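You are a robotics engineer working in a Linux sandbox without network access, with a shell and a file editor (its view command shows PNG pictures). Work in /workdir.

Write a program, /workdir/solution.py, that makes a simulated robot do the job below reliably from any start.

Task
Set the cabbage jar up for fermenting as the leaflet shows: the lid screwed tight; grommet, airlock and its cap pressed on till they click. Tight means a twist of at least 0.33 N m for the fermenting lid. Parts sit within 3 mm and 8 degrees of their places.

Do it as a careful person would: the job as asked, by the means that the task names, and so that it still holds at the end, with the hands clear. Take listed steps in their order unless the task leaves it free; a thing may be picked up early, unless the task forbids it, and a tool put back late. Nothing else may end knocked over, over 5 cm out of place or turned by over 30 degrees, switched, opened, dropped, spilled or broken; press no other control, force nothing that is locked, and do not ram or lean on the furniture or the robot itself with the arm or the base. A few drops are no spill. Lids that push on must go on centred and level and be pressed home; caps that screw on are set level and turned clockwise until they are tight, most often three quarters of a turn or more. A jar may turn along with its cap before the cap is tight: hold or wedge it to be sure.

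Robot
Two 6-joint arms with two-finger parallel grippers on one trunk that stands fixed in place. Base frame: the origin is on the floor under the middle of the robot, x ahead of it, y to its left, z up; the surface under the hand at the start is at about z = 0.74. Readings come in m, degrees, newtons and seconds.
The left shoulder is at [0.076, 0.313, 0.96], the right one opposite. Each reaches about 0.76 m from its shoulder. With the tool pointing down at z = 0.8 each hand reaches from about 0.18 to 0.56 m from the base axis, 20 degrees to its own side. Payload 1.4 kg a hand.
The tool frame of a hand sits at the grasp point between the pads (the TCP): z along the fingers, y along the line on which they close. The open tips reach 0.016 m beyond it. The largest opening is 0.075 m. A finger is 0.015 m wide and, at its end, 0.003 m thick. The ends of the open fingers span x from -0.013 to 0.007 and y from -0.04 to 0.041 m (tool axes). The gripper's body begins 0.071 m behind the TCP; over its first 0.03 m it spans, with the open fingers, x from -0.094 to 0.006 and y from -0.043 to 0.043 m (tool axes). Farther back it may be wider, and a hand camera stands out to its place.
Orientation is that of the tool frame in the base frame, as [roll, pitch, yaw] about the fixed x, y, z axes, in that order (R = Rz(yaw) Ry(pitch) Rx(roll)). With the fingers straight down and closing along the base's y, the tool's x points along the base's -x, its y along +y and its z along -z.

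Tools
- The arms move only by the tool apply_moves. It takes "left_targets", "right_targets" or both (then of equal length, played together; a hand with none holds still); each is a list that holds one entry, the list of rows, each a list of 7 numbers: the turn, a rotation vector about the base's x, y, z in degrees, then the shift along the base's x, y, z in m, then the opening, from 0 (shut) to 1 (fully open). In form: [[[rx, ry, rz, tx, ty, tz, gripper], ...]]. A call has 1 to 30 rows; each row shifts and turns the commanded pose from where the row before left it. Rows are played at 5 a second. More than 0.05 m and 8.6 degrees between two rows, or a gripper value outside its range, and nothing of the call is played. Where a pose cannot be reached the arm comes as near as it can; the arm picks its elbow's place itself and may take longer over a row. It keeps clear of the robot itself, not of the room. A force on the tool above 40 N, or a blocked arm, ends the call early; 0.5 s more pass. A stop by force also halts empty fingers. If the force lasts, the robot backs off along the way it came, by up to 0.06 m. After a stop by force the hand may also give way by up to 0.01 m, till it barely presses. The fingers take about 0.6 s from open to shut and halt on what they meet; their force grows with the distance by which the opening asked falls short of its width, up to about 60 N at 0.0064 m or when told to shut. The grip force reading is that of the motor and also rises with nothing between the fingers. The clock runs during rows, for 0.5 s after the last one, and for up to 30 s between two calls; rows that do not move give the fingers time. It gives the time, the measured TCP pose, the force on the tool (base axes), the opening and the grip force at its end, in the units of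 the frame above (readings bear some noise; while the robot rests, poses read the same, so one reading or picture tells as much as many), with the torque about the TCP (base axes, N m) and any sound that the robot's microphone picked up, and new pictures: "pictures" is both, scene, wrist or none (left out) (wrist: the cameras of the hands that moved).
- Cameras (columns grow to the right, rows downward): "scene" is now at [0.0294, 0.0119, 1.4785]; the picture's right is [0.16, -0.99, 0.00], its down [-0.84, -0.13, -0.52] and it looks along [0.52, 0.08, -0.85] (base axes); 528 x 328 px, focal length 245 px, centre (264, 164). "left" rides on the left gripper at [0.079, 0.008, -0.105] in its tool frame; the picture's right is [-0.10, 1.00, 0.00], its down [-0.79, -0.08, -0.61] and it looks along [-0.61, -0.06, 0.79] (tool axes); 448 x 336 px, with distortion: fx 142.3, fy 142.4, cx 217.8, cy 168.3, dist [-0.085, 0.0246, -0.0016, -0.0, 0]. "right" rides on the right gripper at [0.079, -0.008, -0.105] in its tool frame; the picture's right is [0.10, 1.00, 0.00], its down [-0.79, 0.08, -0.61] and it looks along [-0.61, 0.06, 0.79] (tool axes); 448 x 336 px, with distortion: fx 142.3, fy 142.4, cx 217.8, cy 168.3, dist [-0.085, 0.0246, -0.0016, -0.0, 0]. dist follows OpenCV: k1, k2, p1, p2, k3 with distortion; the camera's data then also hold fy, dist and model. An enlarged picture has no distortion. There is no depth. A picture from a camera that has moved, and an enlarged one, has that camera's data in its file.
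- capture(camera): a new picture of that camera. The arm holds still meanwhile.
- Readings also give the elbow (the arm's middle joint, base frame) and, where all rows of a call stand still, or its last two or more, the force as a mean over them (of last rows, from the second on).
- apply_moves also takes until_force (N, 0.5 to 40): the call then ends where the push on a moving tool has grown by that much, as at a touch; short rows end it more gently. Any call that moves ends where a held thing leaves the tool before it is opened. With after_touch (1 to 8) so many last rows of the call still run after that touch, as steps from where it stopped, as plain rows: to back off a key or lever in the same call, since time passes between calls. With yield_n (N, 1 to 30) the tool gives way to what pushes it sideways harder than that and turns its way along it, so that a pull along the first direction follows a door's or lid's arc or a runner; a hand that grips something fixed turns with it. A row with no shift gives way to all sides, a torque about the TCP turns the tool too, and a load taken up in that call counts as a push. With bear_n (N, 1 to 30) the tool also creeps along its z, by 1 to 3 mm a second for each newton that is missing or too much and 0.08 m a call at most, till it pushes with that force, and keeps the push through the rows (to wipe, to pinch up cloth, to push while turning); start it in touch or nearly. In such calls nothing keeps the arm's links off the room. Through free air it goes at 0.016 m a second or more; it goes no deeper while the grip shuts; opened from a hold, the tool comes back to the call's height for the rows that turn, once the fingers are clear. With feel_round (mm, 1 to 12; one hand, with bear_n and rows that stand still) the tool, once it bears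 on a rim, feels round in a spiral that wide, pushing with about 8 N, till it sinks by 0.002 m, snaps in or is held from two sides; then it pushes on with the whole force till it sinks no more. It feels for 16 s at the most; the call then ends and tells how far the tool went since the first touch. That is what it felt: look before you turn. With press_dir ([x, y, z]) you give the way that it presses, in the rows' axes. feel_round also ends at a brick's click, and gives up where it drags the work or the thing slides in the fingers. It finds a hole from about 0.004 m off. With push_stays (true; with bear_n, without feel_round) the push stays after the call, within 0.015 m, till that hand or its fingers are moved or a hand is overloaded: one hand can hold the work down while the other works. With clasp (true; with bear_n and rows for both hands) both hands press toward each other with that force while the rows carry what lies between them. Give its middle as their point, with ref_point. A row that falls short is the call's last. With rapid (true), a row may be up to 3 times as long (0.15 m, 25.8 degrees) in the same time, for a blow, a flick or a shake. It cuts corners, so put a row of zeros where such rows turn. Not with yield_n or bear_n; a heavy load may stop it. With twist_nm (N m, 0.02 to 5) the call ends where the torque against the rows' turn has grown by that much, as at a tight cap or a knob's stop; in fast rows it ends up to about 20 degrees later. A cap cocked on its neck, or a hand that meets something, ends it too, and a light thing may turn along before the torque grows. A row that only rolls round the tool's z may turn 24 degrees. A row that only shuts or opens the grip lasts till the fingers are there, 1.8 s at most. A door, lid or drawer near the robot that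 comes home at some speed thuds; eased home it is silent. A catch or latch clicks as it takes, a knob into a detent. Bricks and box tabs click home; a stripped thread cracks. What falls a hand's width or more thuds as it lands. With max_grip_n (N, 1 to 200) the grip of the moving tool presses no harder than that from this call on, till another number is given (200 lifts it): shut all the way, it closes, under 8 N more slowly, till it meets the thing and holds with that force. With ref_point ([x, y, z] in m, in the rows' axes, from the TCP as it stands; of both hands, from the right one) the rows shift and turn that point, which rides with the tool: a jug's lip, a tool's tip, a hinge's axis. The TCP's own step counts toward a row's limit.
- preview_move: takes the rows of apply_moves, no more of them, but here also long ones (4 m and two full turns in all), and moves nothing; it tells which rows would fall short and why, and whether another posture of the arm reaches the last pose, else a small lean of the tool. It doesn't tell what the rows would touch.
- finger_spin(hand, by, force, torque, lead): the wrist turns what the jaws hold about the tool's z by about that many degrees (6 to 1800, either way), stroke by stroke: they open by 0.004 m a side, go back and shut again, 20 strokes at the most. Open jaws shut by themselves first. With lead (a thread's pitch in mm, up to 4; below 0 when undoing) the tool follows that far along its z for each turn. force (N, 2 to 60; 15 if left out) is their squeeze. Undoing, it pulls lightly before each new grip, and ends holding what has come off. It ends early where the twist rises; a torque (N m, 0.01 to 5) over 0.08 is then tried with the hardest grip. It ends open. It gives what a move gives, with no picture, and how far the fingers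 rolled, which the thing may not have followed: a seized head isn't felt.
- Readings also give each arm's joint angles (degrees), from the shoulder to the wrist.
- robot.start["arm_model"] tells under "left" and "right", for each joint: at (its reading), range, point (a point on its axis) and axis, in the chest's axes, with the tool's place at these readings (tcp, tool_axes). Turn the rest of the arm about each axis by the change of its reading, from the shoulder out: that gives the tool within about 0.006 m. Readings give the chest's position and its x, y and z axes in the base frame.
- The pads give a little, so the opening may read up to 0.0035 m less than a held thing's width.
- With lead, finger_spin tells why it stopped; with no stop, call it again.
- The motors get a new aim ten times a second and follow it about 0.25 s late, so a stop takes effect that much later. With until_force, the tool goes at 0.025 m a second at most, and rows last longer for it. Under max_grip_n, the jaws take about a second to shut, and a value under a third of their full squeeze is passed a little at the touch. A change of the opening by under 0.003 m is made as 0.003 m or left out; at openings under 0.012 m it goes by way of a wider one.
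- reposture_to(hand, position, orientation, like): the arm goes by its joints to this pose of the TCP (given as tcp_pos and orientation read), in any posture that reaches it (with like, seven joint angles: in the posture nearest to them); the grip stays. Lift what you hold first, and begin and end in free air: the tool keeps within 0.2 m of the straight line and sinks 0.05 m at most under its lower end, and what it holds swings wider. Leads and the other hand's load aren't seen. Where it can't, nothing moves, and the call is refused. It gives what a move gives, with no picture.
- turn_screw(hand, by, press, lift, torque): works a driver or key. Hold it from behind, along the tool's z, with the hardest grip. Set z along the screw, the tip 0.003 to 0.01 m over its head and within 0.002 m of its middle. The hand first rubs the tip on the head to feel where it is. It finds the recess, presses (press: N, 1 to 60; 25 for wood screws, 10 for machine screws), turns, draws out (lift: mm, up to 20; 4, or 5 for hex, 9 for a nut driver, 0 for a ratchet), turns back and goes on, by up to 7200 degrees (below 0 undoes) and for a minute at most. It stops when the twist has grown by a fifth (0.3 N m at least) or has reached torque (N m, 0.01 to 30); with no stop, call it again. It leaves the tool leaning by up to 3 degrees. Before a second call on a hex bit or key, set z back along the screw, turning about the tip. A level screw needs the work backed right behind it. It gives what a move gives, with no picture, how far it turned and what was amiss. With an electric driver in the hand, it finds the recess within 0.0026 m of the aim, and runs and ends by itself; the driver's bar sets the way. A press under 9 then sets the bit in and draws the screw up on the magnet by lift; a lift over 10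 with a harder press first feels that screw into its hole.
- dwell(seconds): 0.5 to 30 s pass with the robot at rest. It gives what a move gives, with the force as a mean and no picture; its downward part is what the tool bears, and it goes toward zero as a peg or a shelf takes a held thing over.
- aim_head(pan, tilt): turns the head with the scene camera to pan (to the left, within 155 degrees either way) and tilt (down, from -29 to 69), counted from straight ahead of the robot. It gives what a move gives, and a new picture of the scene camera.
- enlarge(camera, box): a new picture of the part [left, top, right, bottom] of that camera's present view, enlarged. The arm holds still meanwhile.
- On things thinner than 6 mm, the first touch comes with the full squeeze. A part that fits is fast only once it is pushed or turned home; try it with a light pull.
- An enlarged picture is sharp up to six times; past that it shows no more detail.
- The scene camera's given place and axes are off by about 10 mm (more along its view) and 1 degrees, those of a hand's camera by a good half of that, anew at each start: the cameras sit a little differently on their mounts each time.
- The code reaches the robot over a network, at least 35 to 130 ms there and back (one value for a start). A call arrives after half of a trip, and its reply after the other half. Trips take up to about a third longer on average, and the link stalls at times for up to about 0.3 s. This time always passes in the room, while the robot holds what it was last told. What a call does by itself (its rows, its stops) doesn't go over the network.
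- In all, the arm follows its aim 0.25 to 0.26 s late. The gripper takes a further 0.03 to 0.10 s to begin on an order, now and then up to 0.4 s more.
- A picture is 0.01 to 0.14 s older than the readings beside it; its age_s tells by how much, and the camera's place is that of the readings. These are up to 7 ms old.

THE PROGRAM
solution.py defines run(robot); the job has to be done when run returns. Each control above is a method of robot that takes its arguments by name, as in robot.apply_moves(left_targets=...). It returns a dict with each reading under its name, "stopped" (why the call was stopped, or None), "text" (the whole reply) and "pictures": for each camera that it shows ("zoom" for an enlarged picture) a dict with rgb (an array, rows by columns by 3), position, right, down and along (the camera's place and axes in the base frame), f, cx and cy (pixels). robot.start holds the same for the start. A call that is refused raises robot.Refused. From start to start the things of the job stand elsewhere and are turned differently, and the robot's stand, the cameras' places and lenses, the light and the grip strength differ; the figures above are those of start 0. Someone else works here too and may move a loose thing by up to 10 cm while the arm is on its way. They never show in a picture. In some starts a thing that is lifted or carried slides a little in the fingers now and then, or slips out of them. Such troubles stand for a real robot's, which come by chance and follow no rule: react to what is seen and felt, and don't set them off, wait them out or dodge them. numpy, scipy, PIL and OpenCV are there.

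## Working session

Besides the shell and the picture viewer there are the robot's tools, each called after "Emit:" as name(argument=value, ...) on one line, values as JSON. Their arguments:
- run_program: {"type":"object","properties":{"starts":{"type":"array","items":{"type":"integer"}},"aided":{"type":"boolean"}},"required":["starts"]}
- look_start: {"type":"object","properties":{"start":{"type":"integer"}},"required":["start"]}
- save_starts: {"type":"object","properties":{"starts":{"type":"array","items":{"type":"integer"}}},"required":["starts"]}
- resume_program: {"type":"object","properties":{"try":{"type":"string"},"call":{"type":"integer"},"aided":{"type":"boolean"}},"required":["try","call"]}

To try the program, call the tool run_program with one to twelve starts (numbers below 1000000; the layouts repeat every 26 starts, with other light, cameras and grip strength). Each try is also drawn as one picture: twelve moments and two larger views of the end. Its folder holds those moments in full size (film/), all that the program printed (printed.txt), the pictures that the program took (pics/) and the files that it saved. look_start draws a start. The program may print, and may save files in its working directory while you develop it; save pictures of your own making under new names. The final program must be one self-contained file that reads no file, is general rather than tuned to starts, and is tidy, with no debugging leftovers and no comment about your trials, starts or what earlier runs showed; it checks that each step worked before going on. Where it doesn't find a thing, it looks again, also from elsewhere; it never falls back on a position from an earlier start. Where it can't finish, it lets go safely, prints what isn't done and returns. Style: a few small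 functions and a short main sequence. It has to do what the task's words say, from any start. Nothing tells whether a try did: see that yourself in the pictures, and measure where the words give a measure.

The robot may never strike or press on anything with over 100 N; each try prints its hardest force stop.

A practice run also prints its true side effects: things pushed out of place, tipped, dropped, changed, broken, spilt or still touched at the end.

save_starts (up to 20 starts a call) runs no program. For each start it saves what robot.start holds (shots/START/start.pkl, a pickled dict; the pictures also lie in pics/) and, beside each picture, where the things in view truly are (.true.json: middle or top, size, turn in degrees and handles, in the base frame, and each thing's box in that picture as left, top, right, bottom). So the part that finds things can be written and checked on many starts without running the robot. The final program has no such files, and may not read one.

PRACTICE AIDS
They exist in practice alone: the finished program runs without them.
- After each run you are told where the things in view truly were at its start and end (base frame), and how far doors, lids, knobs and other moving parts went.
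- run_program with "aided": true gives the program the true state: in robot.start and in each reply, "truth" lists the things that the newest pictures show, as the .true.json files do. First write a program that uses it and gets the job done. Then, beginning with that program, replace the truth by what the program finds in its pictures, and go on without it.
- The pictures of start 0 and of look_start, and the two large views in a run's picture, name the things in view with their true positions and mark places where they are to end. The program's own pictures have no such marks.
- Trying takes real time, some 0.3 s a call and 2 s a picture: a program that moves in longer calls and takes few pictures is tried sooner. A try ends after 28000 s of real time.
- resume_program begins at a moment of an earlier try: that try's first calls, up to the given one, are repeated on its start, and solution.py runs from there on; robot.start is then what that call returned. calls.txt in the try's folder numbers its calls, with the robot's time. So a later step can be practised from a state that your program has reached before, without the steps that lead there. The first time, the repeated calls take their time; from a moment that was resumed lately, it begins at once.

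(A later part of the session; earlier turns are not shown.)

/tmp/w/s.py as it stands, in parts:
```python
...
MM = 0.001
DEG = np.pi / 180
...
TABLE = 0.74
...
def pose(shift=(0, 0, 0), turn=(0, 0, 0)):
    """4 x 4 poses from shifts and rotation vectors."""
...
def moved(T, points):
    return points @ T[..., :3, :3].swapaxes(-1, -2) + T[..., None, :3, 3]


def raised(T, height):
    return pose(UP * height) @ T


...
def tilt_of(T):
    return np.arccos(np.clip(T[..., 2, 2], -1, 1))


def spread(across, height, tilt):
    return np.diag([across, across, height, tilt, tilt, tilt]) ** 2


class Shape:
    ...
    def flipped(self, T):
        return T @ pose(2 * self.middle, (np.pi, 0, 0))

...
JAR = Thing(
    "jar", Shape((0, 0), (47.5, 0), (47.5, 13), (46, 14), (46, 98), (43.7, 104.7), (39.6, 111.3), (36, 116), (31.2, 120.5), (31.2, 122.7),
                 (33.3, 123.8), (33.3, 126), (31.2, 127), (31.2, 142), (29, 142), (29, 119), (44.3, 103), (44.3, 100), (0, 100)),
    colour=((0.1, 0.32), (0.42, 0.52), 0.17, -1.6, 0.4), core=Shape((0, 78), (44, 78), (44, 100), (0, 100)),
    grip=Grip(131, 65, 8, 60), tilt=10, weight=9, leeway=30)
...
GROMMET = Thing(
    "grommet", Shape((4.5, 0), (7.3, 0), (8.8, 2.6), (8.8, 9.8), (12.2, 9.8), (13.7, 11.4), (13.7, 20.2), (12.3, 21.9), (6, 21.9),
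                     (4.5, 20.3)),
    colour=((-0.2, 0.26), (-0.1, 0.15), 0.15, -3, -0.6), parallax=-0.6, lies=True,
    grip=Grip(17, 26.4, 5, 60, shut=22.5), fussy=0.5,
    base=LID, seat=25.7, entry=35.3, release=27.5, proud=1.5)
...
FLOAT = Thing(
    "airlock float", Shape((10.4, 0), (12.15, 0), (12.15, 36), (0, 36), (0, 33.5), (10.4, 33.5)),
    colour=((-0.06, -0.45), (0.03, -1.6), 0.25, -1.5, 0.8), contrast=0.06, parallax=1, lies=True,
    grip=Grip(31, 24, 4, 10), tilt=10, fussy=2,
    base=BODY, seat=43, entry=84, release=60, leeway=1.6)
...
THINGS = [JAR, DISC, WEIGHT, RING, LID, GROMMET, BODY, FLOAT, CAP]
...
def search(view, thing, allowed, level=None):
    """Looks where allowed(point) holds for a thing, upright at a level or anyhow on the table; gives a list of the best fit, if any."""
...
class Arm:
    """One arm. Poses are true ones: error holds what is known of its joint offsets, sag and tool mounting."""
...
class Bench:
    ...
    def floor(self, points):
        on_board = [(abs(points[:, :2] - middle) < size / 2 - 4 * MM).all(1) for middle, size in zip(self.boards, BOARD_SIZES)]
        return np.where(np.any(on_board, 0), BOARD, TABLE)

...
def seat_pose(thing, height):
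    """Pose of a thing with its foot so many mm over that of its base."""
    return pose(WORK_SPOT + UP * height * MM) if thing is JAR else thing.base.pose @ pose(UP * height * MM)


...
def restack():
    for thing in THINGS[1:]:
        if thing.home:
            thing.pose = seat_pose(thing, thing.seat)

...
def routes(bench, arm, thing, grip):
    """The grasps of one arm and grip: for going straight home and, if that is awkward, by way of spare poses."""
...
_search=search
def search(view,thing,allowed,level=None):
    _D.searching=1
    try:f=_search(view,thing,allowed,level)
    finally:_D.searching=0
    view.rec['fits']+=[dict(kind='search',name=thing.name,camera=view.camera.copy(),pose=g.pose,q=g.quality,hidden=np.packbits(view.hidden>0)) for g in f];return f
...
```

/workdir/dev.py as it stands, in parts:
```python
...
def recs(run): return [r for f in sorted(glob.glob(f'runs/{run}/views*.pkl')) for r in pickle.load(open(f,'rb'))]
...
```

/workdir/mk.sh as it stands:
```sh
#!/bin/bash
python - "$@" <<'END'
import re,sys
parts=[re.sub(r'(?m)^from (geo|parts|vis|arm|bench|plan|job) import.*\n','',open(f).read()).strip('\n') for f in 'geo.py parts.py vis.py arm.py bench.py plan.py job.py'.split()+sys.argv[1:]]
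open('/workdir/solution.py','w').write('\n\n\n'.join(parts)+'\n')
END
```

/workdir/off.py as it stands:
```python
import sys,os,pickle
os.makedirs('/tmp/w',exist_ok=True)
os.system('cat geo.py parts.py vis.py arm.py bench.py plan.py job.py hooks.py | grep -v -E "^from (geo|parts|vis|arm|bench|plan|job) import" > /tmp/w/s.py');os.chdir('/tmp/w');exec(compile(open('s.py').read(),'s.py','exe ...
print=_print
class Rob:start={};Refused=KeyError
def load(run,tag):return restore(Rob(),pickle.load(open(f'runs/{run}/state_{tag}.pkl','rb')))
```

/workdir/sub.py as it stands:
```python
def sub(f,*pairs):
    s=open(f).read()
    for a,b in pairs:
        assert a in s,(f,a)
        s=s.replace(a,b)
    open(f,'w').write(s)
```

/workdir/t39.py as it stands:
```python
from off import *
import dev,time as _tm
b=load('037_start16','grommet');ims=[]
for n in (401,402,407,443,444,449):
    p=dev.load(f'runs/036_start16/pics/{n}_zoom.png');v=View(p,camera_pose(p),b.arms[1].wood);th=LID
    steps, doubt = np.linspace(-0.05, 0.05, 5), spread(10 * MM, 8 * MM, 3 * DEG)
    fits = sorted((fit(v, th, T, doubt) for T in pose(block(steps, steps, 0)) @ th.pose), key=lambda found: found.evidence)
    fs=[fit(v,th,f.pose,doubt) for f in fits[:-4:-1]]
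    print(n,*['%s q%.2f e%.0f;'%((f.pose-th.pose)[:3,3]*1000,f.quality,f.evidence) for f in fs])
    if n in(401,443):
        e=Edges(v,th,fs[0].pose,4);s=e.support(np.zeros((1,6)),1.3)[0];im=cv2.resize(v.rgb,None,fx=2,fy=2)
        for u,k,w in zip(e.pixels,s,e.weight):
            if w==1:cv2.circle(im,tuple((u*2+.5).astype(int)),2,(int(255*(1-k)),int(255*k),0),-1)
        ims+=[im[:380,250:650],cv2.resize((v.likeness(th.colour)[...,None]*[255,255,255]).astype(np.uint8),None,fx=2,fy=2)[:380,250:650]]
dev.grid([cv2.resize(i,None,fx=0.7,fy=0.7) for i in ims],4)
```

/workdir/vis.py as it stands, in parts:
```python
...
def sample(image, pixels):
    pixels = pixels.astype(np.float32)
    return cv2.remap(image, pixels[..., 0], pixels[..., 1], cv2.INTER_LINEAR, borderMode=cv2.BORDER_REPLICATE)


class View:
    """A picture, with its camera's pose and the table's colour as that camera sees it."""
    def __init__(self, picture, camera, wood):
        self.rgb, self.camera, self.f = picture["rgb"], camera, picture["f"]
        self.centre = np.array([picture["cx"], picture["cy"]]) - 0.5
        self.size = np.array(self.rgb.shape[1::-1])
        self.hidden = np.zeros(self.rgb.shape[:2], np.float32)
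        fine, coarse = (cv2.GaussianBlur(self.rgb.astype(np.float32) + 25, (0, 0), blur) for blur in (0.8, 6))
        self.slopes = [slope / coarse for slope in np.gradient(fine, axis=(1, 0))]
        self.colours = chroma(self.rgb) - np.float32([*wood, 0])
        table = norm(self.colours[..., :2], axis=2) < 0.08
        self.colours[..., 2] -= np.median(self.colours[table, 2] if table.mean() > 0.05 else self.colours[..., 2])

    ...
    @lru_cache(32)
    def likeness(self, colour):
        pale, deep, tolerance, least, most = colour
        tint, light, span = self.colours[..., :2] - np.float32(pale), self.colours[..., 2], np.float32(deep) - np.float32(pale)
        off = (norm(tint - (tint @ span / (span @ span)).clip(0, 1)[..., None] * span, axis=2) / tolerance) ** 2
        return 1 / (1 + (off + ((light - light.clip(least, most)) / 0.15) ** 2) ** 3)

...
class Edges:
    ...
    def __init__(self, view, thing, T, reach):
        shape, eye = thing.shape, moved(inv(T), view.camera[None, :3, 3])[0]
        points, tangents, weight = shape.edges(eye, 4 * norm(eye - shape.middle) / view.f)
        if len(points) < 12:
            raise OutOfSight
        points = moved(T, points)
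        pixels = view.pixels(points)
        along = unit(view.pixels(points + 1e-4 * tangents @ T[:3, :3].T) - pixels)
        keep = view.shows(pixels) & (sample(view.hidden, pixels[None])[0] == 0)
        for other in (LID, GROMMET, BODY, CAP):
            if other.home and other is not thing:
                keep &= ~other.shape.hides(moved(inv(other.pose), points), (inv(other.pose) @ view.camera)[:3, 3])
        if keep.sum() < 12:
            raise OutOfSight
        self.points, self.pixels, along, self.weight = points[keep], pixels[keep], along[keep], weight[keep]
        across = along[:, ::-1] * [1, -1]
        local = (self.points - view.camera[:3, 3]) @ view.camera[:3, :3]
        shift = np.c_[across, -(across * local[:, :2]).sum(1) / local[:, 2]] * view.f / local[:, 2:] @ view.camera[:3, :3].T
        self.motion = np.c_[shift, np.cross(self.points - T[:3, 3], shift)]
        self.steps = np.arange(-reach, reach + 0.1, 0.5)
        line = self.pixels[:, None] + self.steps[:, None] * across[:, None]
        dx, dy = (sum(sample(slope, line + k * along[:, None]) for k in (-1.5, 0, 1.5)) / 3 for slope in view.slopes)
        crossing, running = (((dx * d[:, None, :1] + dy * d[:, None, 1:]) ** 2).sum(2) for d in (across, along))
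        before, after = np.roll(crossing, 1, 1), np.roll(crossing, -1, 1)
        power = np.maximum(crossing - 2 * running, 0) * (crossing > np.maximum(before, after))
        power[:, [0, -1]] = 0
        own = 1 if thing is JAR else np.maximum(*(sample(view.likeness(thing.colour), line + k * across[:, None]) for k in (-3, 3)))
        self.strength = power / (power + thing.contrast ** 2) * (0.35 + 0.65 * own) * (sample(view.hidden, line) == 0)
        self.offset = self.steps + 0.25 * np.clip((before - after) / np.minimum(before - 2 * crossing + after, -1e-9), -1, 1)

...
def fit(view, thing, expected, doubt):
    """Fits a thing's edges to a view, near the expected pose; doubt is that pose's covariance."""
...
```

```bash
cd /workdir && cat > t41.py <<'E'
import sys,glob
from off import *
import dev,pickle
from multiprocessing import Pool
cv2.setNumThreads(1)
BY={t.name:t for t in THINGS}
def one(run):
    out=[];R=dev.recs(run)
    for r in R[::2]:
        for t,(p,h) in zip(THINGS,r['things']):t.pose,t.home=p,h
        for f in r['fits']:
            if f['kind']!='fit' or f['q']<0.3:continue
            v=View(dict(r,rgb=cv2.imdecode(r['rgb'],1)),f['camera'],r['wood']);v.hidden=np.unpackbits(f['hidden'])[:v.hidden.size].reshape(v.hidden.shape).astype(np.float32)
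            g=fit(v,BY[f['name']],f['expected'],f['doubt']);out.append((f['name'],r['side']=='scene',f['q'],g.quality,norm((g.pose-f['pose'])[:3,3])*1000,run,r['n']))
    return out
with Pool(4) as p:O=sum(p.map(one,[f.split('/')[1] for f in sorted(glob.glob('runs/03[57]_*/log.txt'))]),[])
for n in BY:
    for sc in(0,1):
        A=np.array([o[2:5] for o in O if o[0]==n and o[1]==sc and max(o[2],o[3])>0.5])
        print(n,sc,len(A),'old',np.percentile(A[:,0],[0,3,50])*100,'new',np.percentile(A[:,1],[0,3,50])*100,'shift',np.percentile(A[:,2],[50,97]))
print([o for o in O if o[2]-o[3]>0.2 and o[3]<0.5 and not o[1]][:8])
E
python - <<'E'
from sub import sub
sub('vis.py',("table = norm(self.colours[..., :2], axis=2) < 0.08","table = norm(self.colours[..., :2] - np.float32(wood) / 5, axis=2) < 0.13"),
("def likeness(self, colour):","def likeness(self, colour, glare=0):"),
("light.clip(least, most))","light.clip(least, most + glare))"),
('''        own = 1 if thing is JAR else np.maximum(*(sample(view.likeness(thing.colour), line + k * across[:, None]) for k in (-3, 3)))
''','''        likeness = view.likeness(thing.colour, 0.4 * (T[2, 3] > TABLE + 0.08))
        own = 1 if thing is JAR else np.maximum(*(sample(likeness, line + k * across[:, None]) for k in (-3, 3)))
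'''))
E
nproc; OMP_NUM_THREADS=1 timeout 550 python t41.py
```

```text
2
jar 0 194 old [64.83 72.27 81.99] new [64.97 72.88 81.69] shift [0.21 3.33]
jar 1 288 old [63.44 71.81 84.66] new [63.08 72.56 84.48] shift [0.13 3.16]
press disc 0 110 old [58.98 70.97 83.43] new [58.74 70.49 83.60] shift [0.00 0.19]
press disc 1 65 old [82.98 84.52 91.89] new [82.98 84.52 91.98] shift [0.00 0.03]
weight 0 92 old [51.29 53.03 65.91] new [51.21 53.06 66.14] shift [0.01 0.09]
weight 1 51 old [62.77 68.68 81.92] new [62.76 68.77 82.03] shift [0.00 0.03]
sealing ring 0 157 old [43.75 66.84 91.02] new [50.02 67.22 91.15] shift [0.00 0.10]
sealing ring 1 121 old [50.71 81.14 93.18] new [50.69 81.20 93.07] shift [0.00 0.03]
lid 0 394 old [30.45 55.69 74.29] new [50.61 57.16 75.83] shift [0.01 0.09]
lid 1 80 old [81.09 83.01 89.23] new [80.31 83.05 89.35] shift [0.01 0.07]
grommet 0 167 old [55.24 58.86 84.85] new [54.75 61.27 85.03] shift [0.01 0.18]
grommet 1 162 old [69.35 78.94 94.83] new [69.34 78.76 93.35] shift [0.00 0.05]
airlock body 0 236 old [51.89 60.28 79.93] new [51.49 60.32 80.29] shift [0.01 0.17]
airlock body 1 190 old [46.98 69.58 83.45] new [65.81 69.80 83.48] shift [0.00 0.10]
airlock float 0 178 old [51.77 63.25 84.44] new [ 7.98 61.94 84.49] shift [0.00 0.08]
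airlock float 1 243 old [57.72 63.29 84.10] new [57.72 63.29 84.10] shift [0.00 0.01]
airlock cap 0 123 old [50.04 66.28 84.03] new [50.21 66.30 84.13] shift [0.00 0.75]
airlock cap 1 327 old [52.28 60.97 93.51] new [52.28 60.97 93.51] shift [0.00 0.01]
[('airlock float', False, np.float64(0.8456138115231401), np.float64(0.2957238161650451), np.float64(35.60163732005304), '035_start13', 492), ('airlock float', False, np.float64(0.5673307100822259), np.float64(0.0798157795786291), np.float64(6.0825022388180265), '037_start25', 711)]
```

```bash
cd /workdir && python t39.py | cut -c1-60; cat > t42.py <<'E'
from off import *
import dev
# false positives: fit the next part at its seat in views where it is not there
import glob
from collections import defaultdict
S=defaultdict(list)
for f in sorted(glob.glob('runs/037_*/log.txt'))+sorted(glob.glob('runs/035_start1*/log.txt')):
    run=f.split('/')[1];R={r['n']:r for r in dev.recs(run)};last={}
    for l in open(f):
        if m:=re.search(r'\[(\d+) .*seated (.*?) [\d.]+ \[',l):
            if int(m[1]) in R:last[m[2]]=R[int(m[1])]
    for i,th in enumerate(THINGS[1:-1],1):
        if th.name not in last:continue
        r=last[th.name];nxt=THINGS[i+1]
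        for t,(p,h) in zip(THINGS,r['things']):t.pose,t.home=p,h
        th.home=True;restack()
        v=View(dict(r,rgb=cv2.imdecode(r['rgb'],1)),r['camera'],r['wood']);T=seat_pose(nxt,nxt.rest)
        S[nxt.name].append(max(g.quality for g in [fit(v,nxt,T,spread(5*MM,4*MM,6*DEG))]+_search(v,nxt,lambda p:True,T[2,3])))
for k,v in S.items():print(k,np.sort(v)*100)
E
sed -i 's/^from off import \*/from off import *\nfrom off import _search/' t42.py; OMP_NUM_THREADS=1 python t42.py
```

```text
401 [-14.88   7.62   6.14] q0.77 e84; [-14.88   7.62   6.14]
402 [-14.84   8.00   6.14] q0.84 e42; [-14.85   7.99   6.14]
407 [-13.37   6.86   6.32] q0.77 e85; [-4.70 21.59 -3.09] q0
443 [-8.62 10.03  5.75] q0.77 e81; [-11.46  26.62  -4.07] q0
444 [-8.89 10.28  5.48] q0.80 e38; [-8.89 10.29  5.48] q0.80
449 [-7.64 10.17  5.61] q0.76 e81; [-7.64 10.17  5.61] q0.76
weight [25.49 25.99 31.31 32.40 32.59 33.31 33.94 34.19 37.17 37.38 37.69]
sealing ring [24.56 25.36 25.37 25.53 25.60 26.54 26.90 27.29 27.50 28.10 28.26]
lid [13.64 13.87 15.75 16.98 18.90 19.31 19.76 21.50 24.85 27.63 35.13]
grommet [40.55 41.99 42.48 44.29 45.84 46.18 46.72 48.00 49.15 49.28 54.40]
airlock body [ 7.27  7.60  9.00 12.38 14.81 14.84 18.00 30.39 35.40 40.21 42.19]
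airlock float [ 5.26  6.47  7.97  8.51  9.52 11.06 11.44 12.59 12.59 12.93 17.46]
airlock cap [ 6.57  8.46 10.98 11.35 12.75 13.18 13.53 14.52 14.77 14.93]
```

```bash
cd /workdir && python - <<'E'
from sub import sub
sub('vis.py',("0.4 * (T[2, 3] > TABLE + 0.08))","0.4 * thing.home)"))
E
cat > t21.py <<'E'
from off import *
import time as _tm,off
off.Arm.is_barred=lambda s,T,r:False
for run,tag,th in (('035_start40','float',FLOAT),('032_start5','float',FLOAT),('037_start24','float',FLOAT),('037_start17','float',FLOAT),('037_start24','grommet',GROMMET),('037_start25','grommet',GROMMET),('037_start16','grommet',GROMMET)):
  for fl in range(1+(th is FLOAT)):
    b=load(run,tag)
    if fl:th.pose=th.shape.flipped(th.pose)
    pts=moved(th.pose,th.shape.points);th.pose=raised(th.pose,-(pts[:,2]-b.floor(pts)).min())
    t=_tm.time();o=sorted([o for arm in b.arms for o in routes(b,arm,th,th.grip)],key=lambda o:o[0].min());c,arm,T,g,sp=o[0];T=T[np.unravel_index(c.argmin(),c.shape)]
    h=inv(th.pose)@T;print(run,th.name,'axis',th.pose[:3,2],'cost %.1f'%c.min(),arm.side,'tilt %.0f'%np.degrees(np.arctan2(-h[2,0],-h[2,2])),None if sp is None else 'spare tilt %.0f'%(tilt_of(sp)/DEG),'%.0fs'%(_tm.time()-t))
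E
OMP_NUM_THREADS=1 python t21.py; ./mk.sh hooks.py && python -c "import solution"; rm -f log.txt lags.txt
```

```text
035_start40 airlock float axis [ 0.1 -1.0  0.0] cost 7.3 right tilt -45 spare tilt 0 11s
035_start40 airlock float axis [-0.1  1.0 -0.0] cost 8.8 right tilt -60 spare tilt 14 21s
032_start5 airlock float axis [0.9 0.0 0.5] cost 9.8 right tilt 105 spare tilt 90 11s
032_start5 airlock float axis [-0.9 -0.0 -0.5] cost 10.6 right tilt -90 spare tilt 90 11s
037_start24 airlock float axis [ 0.8 -0.6 -0.0] cost 12.2 right tilt 120 spare tilt 90 11s
037_start24 airlock float axis [-0.8  0.6  0.0] cost 8.0 right tilt -60 spare tilt 14 11s
037_start17 airlock float axis [-0.0 -1.0  0.0] cost 7.9 right tilt -45 spare tilt 0 20s
037_start17 airlock float axis [ 0.0  1.0 -0.0] cost 8.1 left tilt -60 spare tilt 14 16s
037_start24 grommet axis [-0.2  0.9  0.5] cost 4.6 left tilt 32 None 7s
037_start25 grommet axis [0.0 0.0 1.0] cost 1.6 right tilt 8 None 1s
037_start16 grommet axis [-0.0 -0.0  1.0] cost 2.9 right tilt 32 None 1s
```

Emit:
run_program(starts=[50,43,42,66,31,48,45,37,44,51], aided=true)

```text
start 50: the program ran to its end; ended at 2167 s after 1241 calls; force stops 0; side effects: none; picture: runs/041_start50/film.png
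truly, at the start (base frame, m): cabbage jar middle [0.433, 0.133, 0.811], turned -94.0 degrees; press disc middle [0.492, 0.266, 0.768], turned -111.0 degrees; stoneware weight middle [0.587, 0.247, 0.764], turned 127.0 degrees; sealing ring middle [0.447, 0.36, 0.76], turned -90.0 degrees; airlock float middle [0.639, -0.106, 0.752], turned 53.0 degrees; fermenting lid middle [0.559, 0.424, 0.763], turned 60.0 degrees; rubber grommet middle [0.601, 0.071, 0.752], turned -146.0 degrees; airlock body middle [0.413, 0.019, 0.766], turned 36.0 degrees; airlock cap middle [0.423, -0.072, 0.756], turned -7.0 degrees; jar weight board middle [0.502, 0.32, 0.748], turned -90.0 degrees; airlock board middle [0.506, -0.02, 0.753], turned -90.0 degrees; green hose plug middle [0.438, -0.313, 0.756], turned 10.0 degrees; green hose plug middle [0.438, -0.351, 0.756], turned -15.0 degrees; red hose plug middle [0.438, -0.391, 0.756], turned 5.0 degrees; fermenting jar leaflet middle [0.732, 0.145, 0.873], turned -90.0 degrees
truly, at the end (base frame, m): cabbage jar middle [0.258, -0.005, 0.811], turned -140.0 degrees; airlock float middle [0.251, -0.005, 0.992], turned -112.0 degrees; fermenting lid middle [0.258, -0.005, 0.886], turned -18.0 degrees; rubber grommet middle [0.258, -0.005, 0.905], turned 171.0 degrees; airlock body middle [0.258, -0.005, 0.94], turned 66.0 degrees; airlock cap middle [0.298, -0.177, 0.748], turned -90.0 degrees; red hose plug middle [0.438, -0.391, 0.756], turned 5.0 degrees; red hose plug middle [0.438, -0.429, 0.756], turned -19.0 degrees; green hose plug middle [0.438, -0.351, 0.756], turned -15.0 degrees; green hose plug middle [0.438, -0.313, 0.756], turned 10.0 degrees; jar weight board middle [0.502, 0.32, 0.748], turned -90.0 degrees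; long hose board middle [0.552, -0.41, 0.744], turned -90.0 degrees; red hose middle [0.576, -0.411, 0.752]; green hose middle [0.576, -0.331, 0.752]; black hose middle [0.542, 0.652, 0.753]; short hose board middle [0.552, 0.69, 0.744], turned -90.0 degrees
[429] grommet: stopped in row 4 (left hand): the held thing left the tool; the commanded pose is now the measured one
[717] airlock float: the arm does not get where it is sent
[774] airlock float: the arm does not get where it is sent
[864] airlock cap: no hand can get there
[901] airlock cap: the arm does not get where it is sent
[935] airlock cap: no hand can get there
[989] airlock cap: the arm does not get where it is sent
[1017] airlock cap: the airlock cap is not where it was
[1036] airlock cap: the airlock cap is not where it was
[1048] airlock cap: no free way
[1062] airlock cap: no hand can get there
[1093] airlock cap: no hand can get there
[1117] airlock cap: no hand can get there
[1136] airlock cap: the airlock cap is not where it was
[1156] airlock cap: the airlock cap is not where it was
[1176] airlock cap: the airlock cap is not where it was
[1197] airlock cap: the airlock cap is not where it was
[1216] airlock cap: the airlock cap is not where it was
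[1236] airlock cap: the airlock cap is not where it was
[1236] Not done: airlock cap
[1241] real 2782 s, 339 views, settle 2.5

start 43: the program ran to its end; ended at 2089 s after 1150 calls; force stops 0; side effects: none; picture: runs/041_start43/film.png
truly, at the start (base frame, m): cabbage jar middle [0.48, 0.049, 0.811], turned -95.0 degrees; press disc middle [0.447, 0.175, 0.768], turned -90.0 degrees; stoneware weight middle [0.569, 0.177, 0.764], turned 83.0 degrees; sealing ring middle [0.447, 0.26, 0.76], turned -90.0 degrees; airlock float middle [0.577, -0.024, 0.752], turned 179.0 degrees; fermenting lid middle [0.553, 0.291, 0.766], turned -81.0 degrees; rubber grommet middle [0.401, -0.142, 0.759], turned -22.0 degrees; airlock body middle [0.503, -0.165, 0.766], turned 134.0 degrees; airlock cap middle [0.501, -0.041, 0.755], turned 129.0 degrees; black hose plug middle [0.438, 0.533, 0.756], turned -37.0 degrees; black hose plug middle [0.438, 0.571, 0.756], turned 36.0 degrees; airlock board middle [0.502, -0.12, 0.753], turned -90.0 degrees; yellow hose plug middle [0.438, 0.609, 0.756], turned -13.0 degrees; yellow hose plug middle [0.438, 0.647, 0.756], turned 13.0 degrees; green hose plug middle [0.438, -0.413, 0.756], turned 10.0 degrees; black hose middle [0.542, 0.552, 0.753]
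truly, at the end (base frame, m): cabbage jar middle [0.263, -0.01, 0.811], turned -129.0 degrees; press disc middle [0.266, -0.01, 0.86], turned -146.0 degrees; stoneware weight middle [0.265, -0.01, 0.86], turned 28.0 degrees; sealing ring middle [0.262, -0.01, 0.881], turned 99.0 degrees; airlock float middle [0.264, -0.011, 0.959], turned -127.0 degrees; fermenting lid middle [0.263, -0.01, 0.886], turned 161.0 degrees; rubber grommet middle [0.263, -0.01, 0.905], turned 14.0 degrees; airlock body middle [0.263, -0.01, 0.94], turned -125.0 degrees; airlock cap middle [0.263, -0.01, 0.978], turned 168.0 degrees; green hose plug middle [0.438, -0.413, 0.756], turned 10.0 degrees; green hose plug middle [0.438, -0.451, 0.756], turned -15.0 degrees; red hose plug middle [0.438, -0.491, 0.756], turned 5.0 degrees; red hose plug middle [0.438, -0.529, 0.756], turned -19.0 degrees; black hose middle [0.542, 0.552, 0.753]; long hose board middle [0.552, -0.51, 0.744], turned -90.0 degrees; jar weight board middle [0.502, 0.22, 0.748], turned -90.0 degrees
[42] jar: stopped in row 12 (left hand): the held thing left the tool; the commanded pose is now the measured one
[261] sealing ring: the arm does not get where it is sent
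[389] sealing ring: the sealing ring catches on its way in
[500] sealing ring: the sealing ring catches on its way in
[892] airlock float: no hand can get there
[1150] real 2771 s, 280 views, settle 1.9

start 42: the program ran to its end; ended at 1361 s after 810 calls; force stops 0; side effects: none; picture: runs/041_start42/film.png
truly, at the start (base frame, m): cabbage jar middle [0.481, 0.09, 0.811], turned -152.0 degrees; press disc middle [0.497, 0.225, 0.768], turned -90.0 degrees; stoneware weight middle [0.571, 0.215, 0.764], turned -121.0 degrees; sealing ring middle [0.497, 0.31, 0.76], turned -90.0 degrees; airlock float middle [0.537, -0.091, 0.766], turned 178.0 degrees; fermenting lid middle [0.596, 0.333, 0.766], turned -38.0 degrees; rubber grommet middle [0.647, -0.121, 0.759], turned -62.0 degrees; airlock body middle [0.447, -0.028, 0.766], turned -66.0 degrees; airlock cap middle [0.441, -0.147, 0.752], turned -52.0 degrees; black hose plug middle [0.488, 0.583, 0.756], turned -37.0 degrees; black hose plug middle [0.488, 0.621, 0.756], turned 36.0 degrees; airlock board middle [0.552, -0.07, 0.753], turned -90.0 degrees; green hose plug middle [0.488, -0.363, 0.756], turned 10.0 degrees; yellow hose plug middle [0.488, 0.659, 0.756], turned -13.0 degrees; green hose plug middle [0.488, -0.401, 0.756], turned -15.0 degrees; yellow hose plug middle [0.488, 0.697, 0.756], turned 13.0 degrees
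truly, at the end (base frame, m): cabbage jar middle [0.249, -0.004, 0.811], turned 143.0 degrees; press disc middle [0.251, -0.004, 0.86], turned -169.0 degrees; stoneware weight middle [0.25, -0.004, 0.86], turned 165.0 degrees; sealing ring middle [0.25, -0.004, 0.881], turned 180.0 degrees; airlock float middle [0.25, -0.005, 0.959], turned -146.0 degrees; fermenting lid middle [0.249, -0.004, 0.886], turned -147.0 degrees; rubber grommet middle [0.249, -0.004, 0.905], turned -17.0 degrees; airlock body middle [0.249, -0.004, 0.94], turned -95.0 degrees; airlock cap middle [0.249, -0.004, 0.978], turned -22.0 degrees; green hose plug middle [0.488, -0.401, 0.756], turned -15.0 degrees; red hose plug middle [0.488, -0.441, 0.756], turned 5.0 degrees; green hose plug middle [0.488, -0.363, 0.756], turned 10.0 degrees; red hose plug middle [0.488, -0.479, 0.756], turned -19.0 degrees; black hose plug middle [0.488, 0.583, 0.756], turned -37.0 degrees; black hose plug middle [0.488, 0.621, 0.756], turned 36.0 degrees; yellow hose plug middle [0.488, 0.659, 0.756], turned -13.0 degrees
[810] real 1749 s, 181 views, settle 1.5

start 66: the program ran to its end; ended at 1847 s after 1046 calls; force stops 0; side effects: none; picture: runs/041_start66/film.png
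truly, at the start (base frame, m): cabbage jar middle [0.47, 0.037, 0.811], turned -90.0 degrees; press disc middle [0.447, 0.175, 0.768], turned -90.0 degrees; stoneware weight middle [0.523, 0.171, 0.764], turned 24.0 degrees; sealing ring middle [0.447, 0.26, 0.76], turned -90.0 degrees; airlock float middle [0.493, -0.223, 0.752], turned -175.0 degrees; fermenting lid middle [0.564, 0.288, 0.766], turned 46.0 degrees; rubber grommet middle [0.486, -0.093, 0.759], turned -111.0 degrees; airlock body middle [0.514, -0.157, 0.766], turned 173.0 degrees; airlock cap middle [0.381, -0.118, 0.753], turned -123.0 degrees; jar weight board middle [0.502, 0.22, 0.748], turned -90.0 degrees; airlock board middle [0.502, -0.12, 0.753], turned -90.0 degrees; green hose plug middle [0.438, -0.413, 0.756], turned 10.0 degrees; green hose plug middle [0.438, -0.451, 0.756], turned -15.0 degrees; red hose plug middle [0.438, -0.491, 0.756], turned 5.0 degrees
truly, at the end (base frame, m): cabbage jar middle [0.276, -0.001, 0.811], turned -123.0 degrees; airlock float middle [0.277, -0.001, 0.959], turned 97.0 degrees; fermenting lid middle [0.276, -0.001, 0.886], turned 93.0 degrees; rubber grommet middle [0.276, -0.001, 0.905], turned -101.0 degrees; airlock body middle [0.276, -0.001, 0.94], turned 75.0 degrees; airlock cap middle [0.276, -0.001, 0.978], turned -80.0 degrees; green hose plug middle [0.438, -0.413, 0.756], turned 10.0 degrees; green hose plug middle [0.438, -0.451, 0.756], turned -15.0 degrees; red hose plug middle [0.438, -0.491, 0.756], turned 5.0 degrees; red hose plug middle [0.438, -0.529, 0.756], turned -19.0 degrees; black hose plug middle [0.438, 0.533, 0.756], turned -37.0 degrees; black hose plug middle [0.438, 0.571, 0.756], turned 36.0 degrees; yellow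 hose plug middle [0.438, 0.609, 0.756], turned -13.0 degrees; yellow hose plug middle [0.438, 0.647, 0.756], turned 13.0 degrees; jar weight board middle [0.502, 0.22, 0.748], turned -90.0 degrees; long hose board middle [0.552, -0.51, 0.744], turned -90.0 degrees
[384] lid: the lid catches on its way in
[483] lid: the lid catches on its way in
[722] airlock body: a pose is out of reach
[777] airlock body: the airlock body does not go in
[883] airlock float: the airlock float is not where it was
[1046] real 2513 s, 257 views, settle 2.0

start 31: the program ran to its end; ended at 2478 s after 1521 calls; force stops 0; side effects: none; picture: runs/041_start31/film.png
truly, at the start (base frame, m): cabbage jar middle [0.424, 0.107, 0.811], turned -176.0 degrees; press disc middle [0.462, 0.22, 0.768], turned -45.0 degrees; stoneware weight middle [0.557, 0.225, 0.764], turned -90.0 degrees; sealing ring middle [0.447, 0.31, 0.76], turned -90.0 degrees; airlock float middle [0.621, -0.082, 0.759], turned -83.0 degrees; fermenting lid middle [0.552, 0.31, 0.766], turned -90.0 degrees; rubber grommet middle [0.387, -0.029, 0.751], turned 26.0 degrees; airlock body middle [0.466, -0.078, 0.766], turned 21.0 degrees; airlock cap middle [0.515, 0.012, 0.754], turned 9.0 degrees; black hose plug middle [0.438, 0.583, 0.756], turned -37.0 degrees; black hose plug middle [0.438, 0.621, 0.756], turned 36.0 degrees; airlock board middle [0.502, -0.07, 0.753], turned -90.0 degrees; yellow hose plug middle [0.438, 0.659, 0.756], turned -13.0 degrees; yellow hose plug middle [0.438, 0.697, 0.756], turned 13.0 degrees; black hose middle [0.542, 0.602, 0.753]; green hose plug middle [0.438, -0.363, 0.756], turned 10.0 degrees
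truly, at the end (base frame, m): cabbage jar middle [0.262, -0.009, 0.811], turned 166.0 degrees; airlock float middle [0.263, -0.015, 0.993], turned -140.0 degrees; fermenting lid middle [0.262, -0.009, 0.886], turned -165.0 degrees; rubber grommet middle [0.262, -0.009, 0.906], turned 38.0 degrees; airlock body middle [0.262, -0.009, 0.942], turned -80.0 degrees; airlock cap middle [0.325, -0.162, 0.748], turned -137.0 degrees; red hose plug middle [0.438, -0.441, 0.756], turned 5.0 degrees; green hose plug middle [0.438, -0.401, 0.756], turned -15.0 degrees; red hose plug middle [0.438, -0.479, 0.756], turned -19.0 degrees; green hose plug middle [0.438, -0.363, 0.756], turned 10.0 degrees; black hose plug middle [0.438, 0.583, 0.756], turned -37.0 degrees; black hose plug middle [0.438, 0.621, 0.756], turned 36.0 degrees; jar weight board middle [0.502, 0.27, 0.748], turned -90.0 degrees; long hose board middle [0.552, -0.46, 0.744], turned -90.0 degrees; yellow hose plug middle [0.438, 0.659, 0.756], turned -13.0 degrees; red hose middle [0.576, -0.461, 0.752]
[783] airlock float: no hand can get there
[918] airlock cap: the arm does not get where it is sent
[946] airlock cap: the airlock cap is not where it was
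[988] airlock cap: the airlock cap has slipped
[1042] airlock cap: the airlock cap has slipped
[1098] airlock cap: the airlock cap is nowhere to be seen
[1124] airlock cap: no hand can get there
[1152] airlock cap: the airlock cap is not where it was
[1174] airlock cap: the airlock cap is not where it was
[1218] airlock cap: the airlock cap has slipped
[1278] airlock cap: the airlock cap has slipped
[1306] airlock cap: the airlock cap is not where it was
[1327] airlock cap: the airlock cap is not where it was
[1370] airlock cap: the arm does not get where it is sent
[1415] airlock cap: the airlock cap has slipped
[1466] airlock cap: the airlock cap has slipped
[1510] airlock cap: the airlock cap has slipped
[1510] Not done: airlock cap
[1521] real 3410 s, 388 views, settle 2.6

start 48: the program ran to its end; ended at 2320 s after 1619 calls; force stops 0; side effects: none; picture: runs/041_start48/film.png
truly, at the start (base frame, m): cabbage jar middle [0.47, -0.014, 0.811], turned 171.0 degrees; press disc middle [0.497, 0.125, 0.768], turned -90.0 degrees; stoneware weight middle [0.631, 0.071, 0.762], turned -162.0 degrees; sealing ring middle [0.497, 0.21, 0.76], turned -90.0 degrees; airlock float middle [0.434, -0.122, 0.758], turned 160.0 degrees; fermenting lid middle [0.593, 0.173, 0.766], turned -93.0 degrees; rubber grommet middle [0.488, -0.107, 0.759], turned 52.0 degrees; airlock body middle [0.626, -0.238, 0.766], turned -62.0 degrees; airlock cap middle [0.524, -0.24, 0.756], turned 49.0 degrees; black hose plug middle [0.488, 0.483, 0.756], turned -37.0 degrees; black hose plug middle [0.488, 0.521, 0.756], turned 36.0 degrees; yellow hose plug middle [0.488, 0.559, 0.756], turned -13.0 degrees; yellow hose plug middle [0.488, 0.597,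 0.756], turned 13.0 degrees; airlock board middle [0.552, -0.17, 0.753], turned -90.0 degrees; black hose middle [0.592, 0.502, 0.753]; short hose board middle [0.602, 0.54, 0.744], turned -90.0 degrees
truly, at the end (base frame, m): cabbage jar middle [0.26, -0.01, 0.811], turned 158.0 degrees; press disc middle [0.276, -0.01, 0.86], turned -163.0 degrees; stoneware weight middle [0.301, -0.178, 0.756], turned 177.0 degrees; sealing ring middle [0.497, 0.21, 0.76], turned -90.0 degrees; airlock float middle [0.434, -0.122, 0.758], turned 160.0 degrees; fermenting lid middle [0.593, 0.174, 0.766], turned -93.0 degrees; rubber grommet middle [0.488, -0.107, 0.759], turned 52.0 degrees; airlock body middle [0.626, -0.238, 0.766], turned -62.0 degrees; airlock cap middle [0.524, -0.24, 0.756], turned 49.0 degrees; green hose plug middle [0.488, -0.463, 0.756], turned 10.0 degrees; green hose plug middle [0.488, -0.501, 0.756], turned -15.0 degrees; black hose plug middle [0.488, 0.483, 0.756], turned -37.0 degrees; black hose plug middle [0.488, 0.521, 0.756], turned 36.0 degrees; red hose plug middle [0.488, -0.541, 0.756], turned 5.0 degrees; yellow hose plug middle [0.488, 0.559, 0.756], turned -13.0 degrees; red hose plug middle [0.488, -0.579, 0.756], turned -19.0 degrees
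[269] weight: the arm does not get where it is sent
[361] weight: the weight catches on its way in
[460] weight: the weight catches on its way in
[555] weight: the weight catches on its way in
[657] weight: the weight catches on its way in
[751] weight: the weight catches on its way in
[829] weight: a pose is out of reach
[928] weight: the weight catches on its way in
[1013] weight: the weight catches on its way in
[1112] weight: the arm does not get where it is sent
[1214] weight: the weight catches on its way in
[1242] weight: the weight is not where it was
[1326] weight: the weight catches on its way in
[1428] weight: the weight catches on its way in
[1518] weight: the weight catches on its way in
[1608] weight: the weight catches on its way in
[1608] Not done: weight, sealing ring, lid, grommet, airlock body, airlock float, airlock cap
[1619] real 3163 s, 405 views, settle 1.3

start 45: the program ran to its end; ended at 1217 s after 650 calls; force stops 0; side effects: none; picture: runs/041_start45/film.png
truly, at the start (base frame, m): cabbage jar middle [0.425, 0.144, 0.811], turned 114.0 degrees; press disc middle [0.38, 0.276, 0.765], turned 166.0 degrees; stoneware weight middle [0.557, 0.275, 0.764], turned -90.0 degrees; sealing ring middle [0.447, 0.36, 0.76], turned -90.0 degrees; airlock float middle [0.608, -0.109, 0.758], turned -4.0 degrees; fermenting lid middle [0.545, 0.402, 0.766], turned 74.0 degrees; rubber grommet middle [0.601, -0.029, 0.759], turned 57.0 degrees; airlock body middle [0.579, 0.035, 0.766], turned 170.0 degrees; airlock cap middle [0.463, -0.016, 0.756], turned 0.0 degrees; red hose plug middle [0.438, -0.429, 0.756], turned -19.0 degrees; red hose plug middle [0.438, -0.391, 0.756], turned 5.0 degrees; green hose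 plug middle [0.438, -0.351, 0.756], turned -15.0 degrees; green hose plug middle [0.438, -0.313, 0.756], turned 10.0 degrees; black hose plug middle [0.438, 0.633, 0.756], turned -37.0 degrees; black hose plug middle [0.438, 0.671, 0.756], turned 36.0 degrees; long hose board middle [0.552, -0.41, 0.744], turned -90.0 degrees
truly, at the end (base frame, m): cabbage jar middle [0.267, -0.004, 0.811], turned 98.0 degrees; press disc middle [0.268, -0.006, 0.86], turned 101.0 degrees; stoneware weight middle [0.268, -0.005, 0.86], turned -157.0 degrees; airlock float middle [0.267, -0.005, 0.959], turned 29.0 degrees; fermenting lid middle [0.267, -0.004, 0.886], turned -11.0 degrees; rubber grommet middle [0.267, -0.004, 0.905], turned 63.0 degrees; airlock body middle [0.267, -0.004, 0.94], turned 67.0 degrees; airlock cap middle [0.267, -0.004, 0.978], turned -12.0 degrees; red hose plug middle [0.438, -0.429, 0.756], turned -19.0 degrees; red hose plug middle [0.438, -0.391, 0.756], turned 5.0 degrees; green hose plug middle [0.438, -0.351, 0.756], turned -15.0 degrees; green hose plug middle [0.438, -0.313, 0.756], turned 10.0 degrees; jar weight board middle [0.502, 0.32, 0.748], turned -90.0 degrees; long hose board middle [0.552, -0.41, 0.744], turned -90.0 degrees; red hose middle [0.576, -0.411, 0.752]; green hose middle [0.576, -0.331, 0.752]
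[357] grommet: the grommet is not where it was
[650] real 1702 s, 174 views, settle 1.4

start 37: the program ran to its end; ended at 1041 s after 664 calls; force stops 0; side effects: none; picture: runs/041_start37/film.png
truly, at the start (base frame, m): cabbage jar middle [0.519, -0.015, 0.811], turned -48.0 degrees; press disc middle [0.447, 0.125, 0.768], turned -90.0 degrees; stoneware weight middle [0.56, 0.107, 0.764], turned -78.0 degrees; sealing ring middle [0.447, 0.21, 0.76], turned -90.0 degrees; airlock float middle [0.6, -0.149, 0.766], turned 85.0 degrees; fermenting lid middle [0.562, 0.233, 0.766], turned 172.0 degrees; rubber grommet middle [0.462, -0.111, 0.759], turned 91.0 degrees; airlock body middle [0.527, -0.161, 0.766], turned -39.0 degrees; airlock cap middle [0.442, -0.224, 0.756], turned 56.0 degrees; black hose plug middle [0.438, 0.483, 0.756], turned -37.0 degrees; black hose plug middle [0.438, 0.521, 0.756], turned 36.0 degrees; yellow hose plug middle [0.438, 0.559, 0.756], turned -13.0 degrees; airlock board middle [0.504, -0.172, 0.753], turned -91.0 degrees; yellow hose plug middle [0.438, 0.597, 0.756], turned 13.0 degrees; black hose middle [0.542, 0.502, 0.753]; short hose board middle [0.552, 0.54, 0.744], turned -90.0 degrees
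truly, at the end (base frame, m): cabbage jar middle [0.262, -0.012, 0.811], turned -20.0 degrees; press disc middle [0.261, -0.014, 0.86], turned -116.0 degrees; stoneware weight middle [0.261, -0.014, 0.86], turned -122.0 degrees; airlock float middle [0.261, -0.013, 0.959], turned 78.0 degrees; fermenting lid middle [0.262, -0.012, 0.886], turned 117.0 degrees; rubber grommet middle [0.262, -0.012, 0.905], turned 104.0 degrees; airlock body middle [0.262, -0.012, 0.94], turned -43.0 degrees; airlock cap middle [0.262, -0.012, 0.978], turned 83.0 degrees; green hose plug middle [0.438, -0.463, 0.756], turned 10.0 degrees; green hose plug middle [0.438, -0.501, 0.756], turned -15.0 degrees; black hose plug middle [0.438, 0.483, 0.756], turned -37.0 degrees; black hose plug middle [0.438, 0.521, 0.756], turned 36.0 degrees; red hose plug middle [0.438, -0.541, 0.756], turned 5.0 degrees; black hose middle [0.542, 0.502, 0.753]; green hose middle [0.576, -0.481, 0.752]; short hose board middle [0.552, 0.54, 0.744], turned -90.0 degrees
[510] airlock float: the arm does not get where it is sent
[664] real 1437 s, 171 views, settle 1.4

start 44: the program ran to its end; ended at 1254 s after 783 calls; force stops 0; side effects: none; picture: runs/041_start44/film.png
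truly, at the start (base frame, m): cabbage jar middle [0.482, 0.045, 0.811], turned -90.0 degrees; press disc middle [0.457, 0.167, 0.768], turned 142.0 degrees; stoneware weight middle [0.55, 0.146, 0.764], turned 24.0 degrees; sealing ring middle [0.447, 0.26, 0.76], turned -90.0 degrees; airlock float middle [0.508, -0.134, 0.766], turned -87.0 degrees; fermenting lid middle [0.552, 0.26, 0.766], turned -90.0 degrees; rubber grommet middle [0.619, -0.191, 0.751], turned 178.0 degrees; airlock body middle [0.572, -0.046, 0.766], turned 158.0 degrees; airlock cap middle [0.428, -0.16, 0.756], turned 2.0 degrees; black hose plug middle [0.438, 0.533, 0.756], turned -37.0 degrees; black hose plug middle [0.438, 0.571, 0.756], turned 36.0 degrees; yellow hose plug middle [0.438, 0.609, 0.756], turned -13.0 degrees; airlock board middle [0.502, -0.12, 0.753], turned -90.0 degrees; yellow hose plug middle [0.438, 0.647, 0.756], turned 13.0 degrees; green hose plug middle [0.438, -0.413, 0.756], turned 10.0 degrees; black hose middle [0.542, 0.552, 0.753]
truly, at the end (base frame, m): cabbage jar middle [0.26, -0.007, 0.811], turned -128.0 degrees; airlock float middle [0.261, -0.006, 0.959], turned -32.0 degrees; fermenting lid middle [0.26, -0.007, 0.886], turned -127.0 degrees; rubber grommet middle [0.26, -0.007, 0.905], turned -133.0 degrees; airlock body middle [0.26, -0.007, 0.94], turned 32.0 degrees; airlock cap middle [0.26, -0.007, 0.978], turned 36.0 degrees; green hose plug middle [0.438, -0.413, 0.756], turned 10.0 degrees; green hose plug middle [0.438, -0.451, 0.756], turned -15.0 degrees; red hose plug middle [0.438, -0.491, 0.756], turned 5.0 degrees; red hose plug middle [0.438, -0.529, 0.756], turned -19.0 degrees; long hose board middle [0.552, -0.51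, 0.744], turned -90.0 degrees; green hose middle [0.576, -0.431, 0.752]; black hose middle [0.542, 0.552, 0.753]; jar weight board middle [0.502, 0.22, 0.748], turned -90.0 degrees; red hose middle [0.576, -0.511, 0.752]; short hose board middle [0.552, 0.59, 0.744], turned -90.0 degrees
[327] lid: the lid catches on its way in
[614] airlock float: the airlock float is not where it was
[635] airlock float: the airlock float is not where it was
[654] airlock float: the airlock float is not where it was
[783] real 1733 s, 206 views, settle 1.8

start 51: the program ran to its end; ended at 1212 s after 737 calls; force stops 0; side effects: none; picture: runs/041_start51/film.png
truly, at the start (base frame, m): cabbage jar middle [0.419, -0.003, 0.811], turned -113.0 degrees; press disc middle [0.422, 0.118, 0.768], turned 17.0 degrees; stoneware weight middle [0.546, 0.077, 0.763], turned 0.0 degrees; sealing ring middle [0.447, 0.21, 0.76], turned -90.0 degrees; airlock float middle [0.581, -0.207, 0.766], turned 18.0 degrees; fermenting lid middle [0.584, 0.249, 0.764], turned 5.0 degrees; rubber grommet middle [0.387, -0.101, 0.751], turned 98.0 degrees; airlock body middle [0.577, -0.133, 0.766], turned -134.0 degrees; airlock cap middle [0.399, -0.257, 0.752], turned -154.0 degrees; black hose plug middle [0.438, 0.483, 0.756], turned -37.0 degrees; black hose plug middle [0.438, 0.521, 0.756], turned 36.0 degrees; yellow hose plug middle [0.438, 0.559, 0.756], turned -13.0 degrees; airlock board middle [0.502, -0.17, 0.753], turned -90.0 degrees; yellow hose plug middle [0.438, 0.597, 0.756], turned 13.0 degrees; green hose plug middle [0.438, -0.463, 0.756], turned 10.0 degrees; black hose middle [0.542, 0.502, 0.753]
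truly, at the end (base frame, m): cabbage jar middle [0.244, -0.005, 0.811], turned -86.0 degrees; press disc middle [0.245, -0.006, 0.86], turned -26.0 degrees; stoneware weight middle [0.245, -0.005, 0.86], turned -37.0 degrees; airlock float middle [0.243, -0.003, 0.959], turned 61.0 degrees; fermenting lid middle [0.244, -0.005, 0.886], turned -66.0 degrees; rubber grommet middle [0.244, -0.005, 0.905], turned 162.0 degrees; airlock body middle [0.244, -0.005, 0.94], turned -106.0 degrees; airlock cap middle [0.244, -0.005, 0.978], turned -134.0 degrees; black hose plug middle [0.438, 0.483, 0.756], turned -37.0 degrees; green hose plug middle [0.438, -0.463, 0.756], turned 10.0 degrees; green hose plug middle [0.438, -0.501, 0.756], turned -15.0 degrees; red hose plug middle [0.438, -0.541, 0.756], turned 5.0 degrees; red hose plug middle [0.438, -0.579, 0.756], turned -19.0 degrees; black hose middle [0.542, 0.502, 0.753]; short hose board middle [0.552, 0.54, 0.744], turned -90.0 degrees; jar weight board middle [0.502, 0.17, 0.748], turned -90.0 degrees
[737] real 1673 s, 181 views, settle 2.1
```

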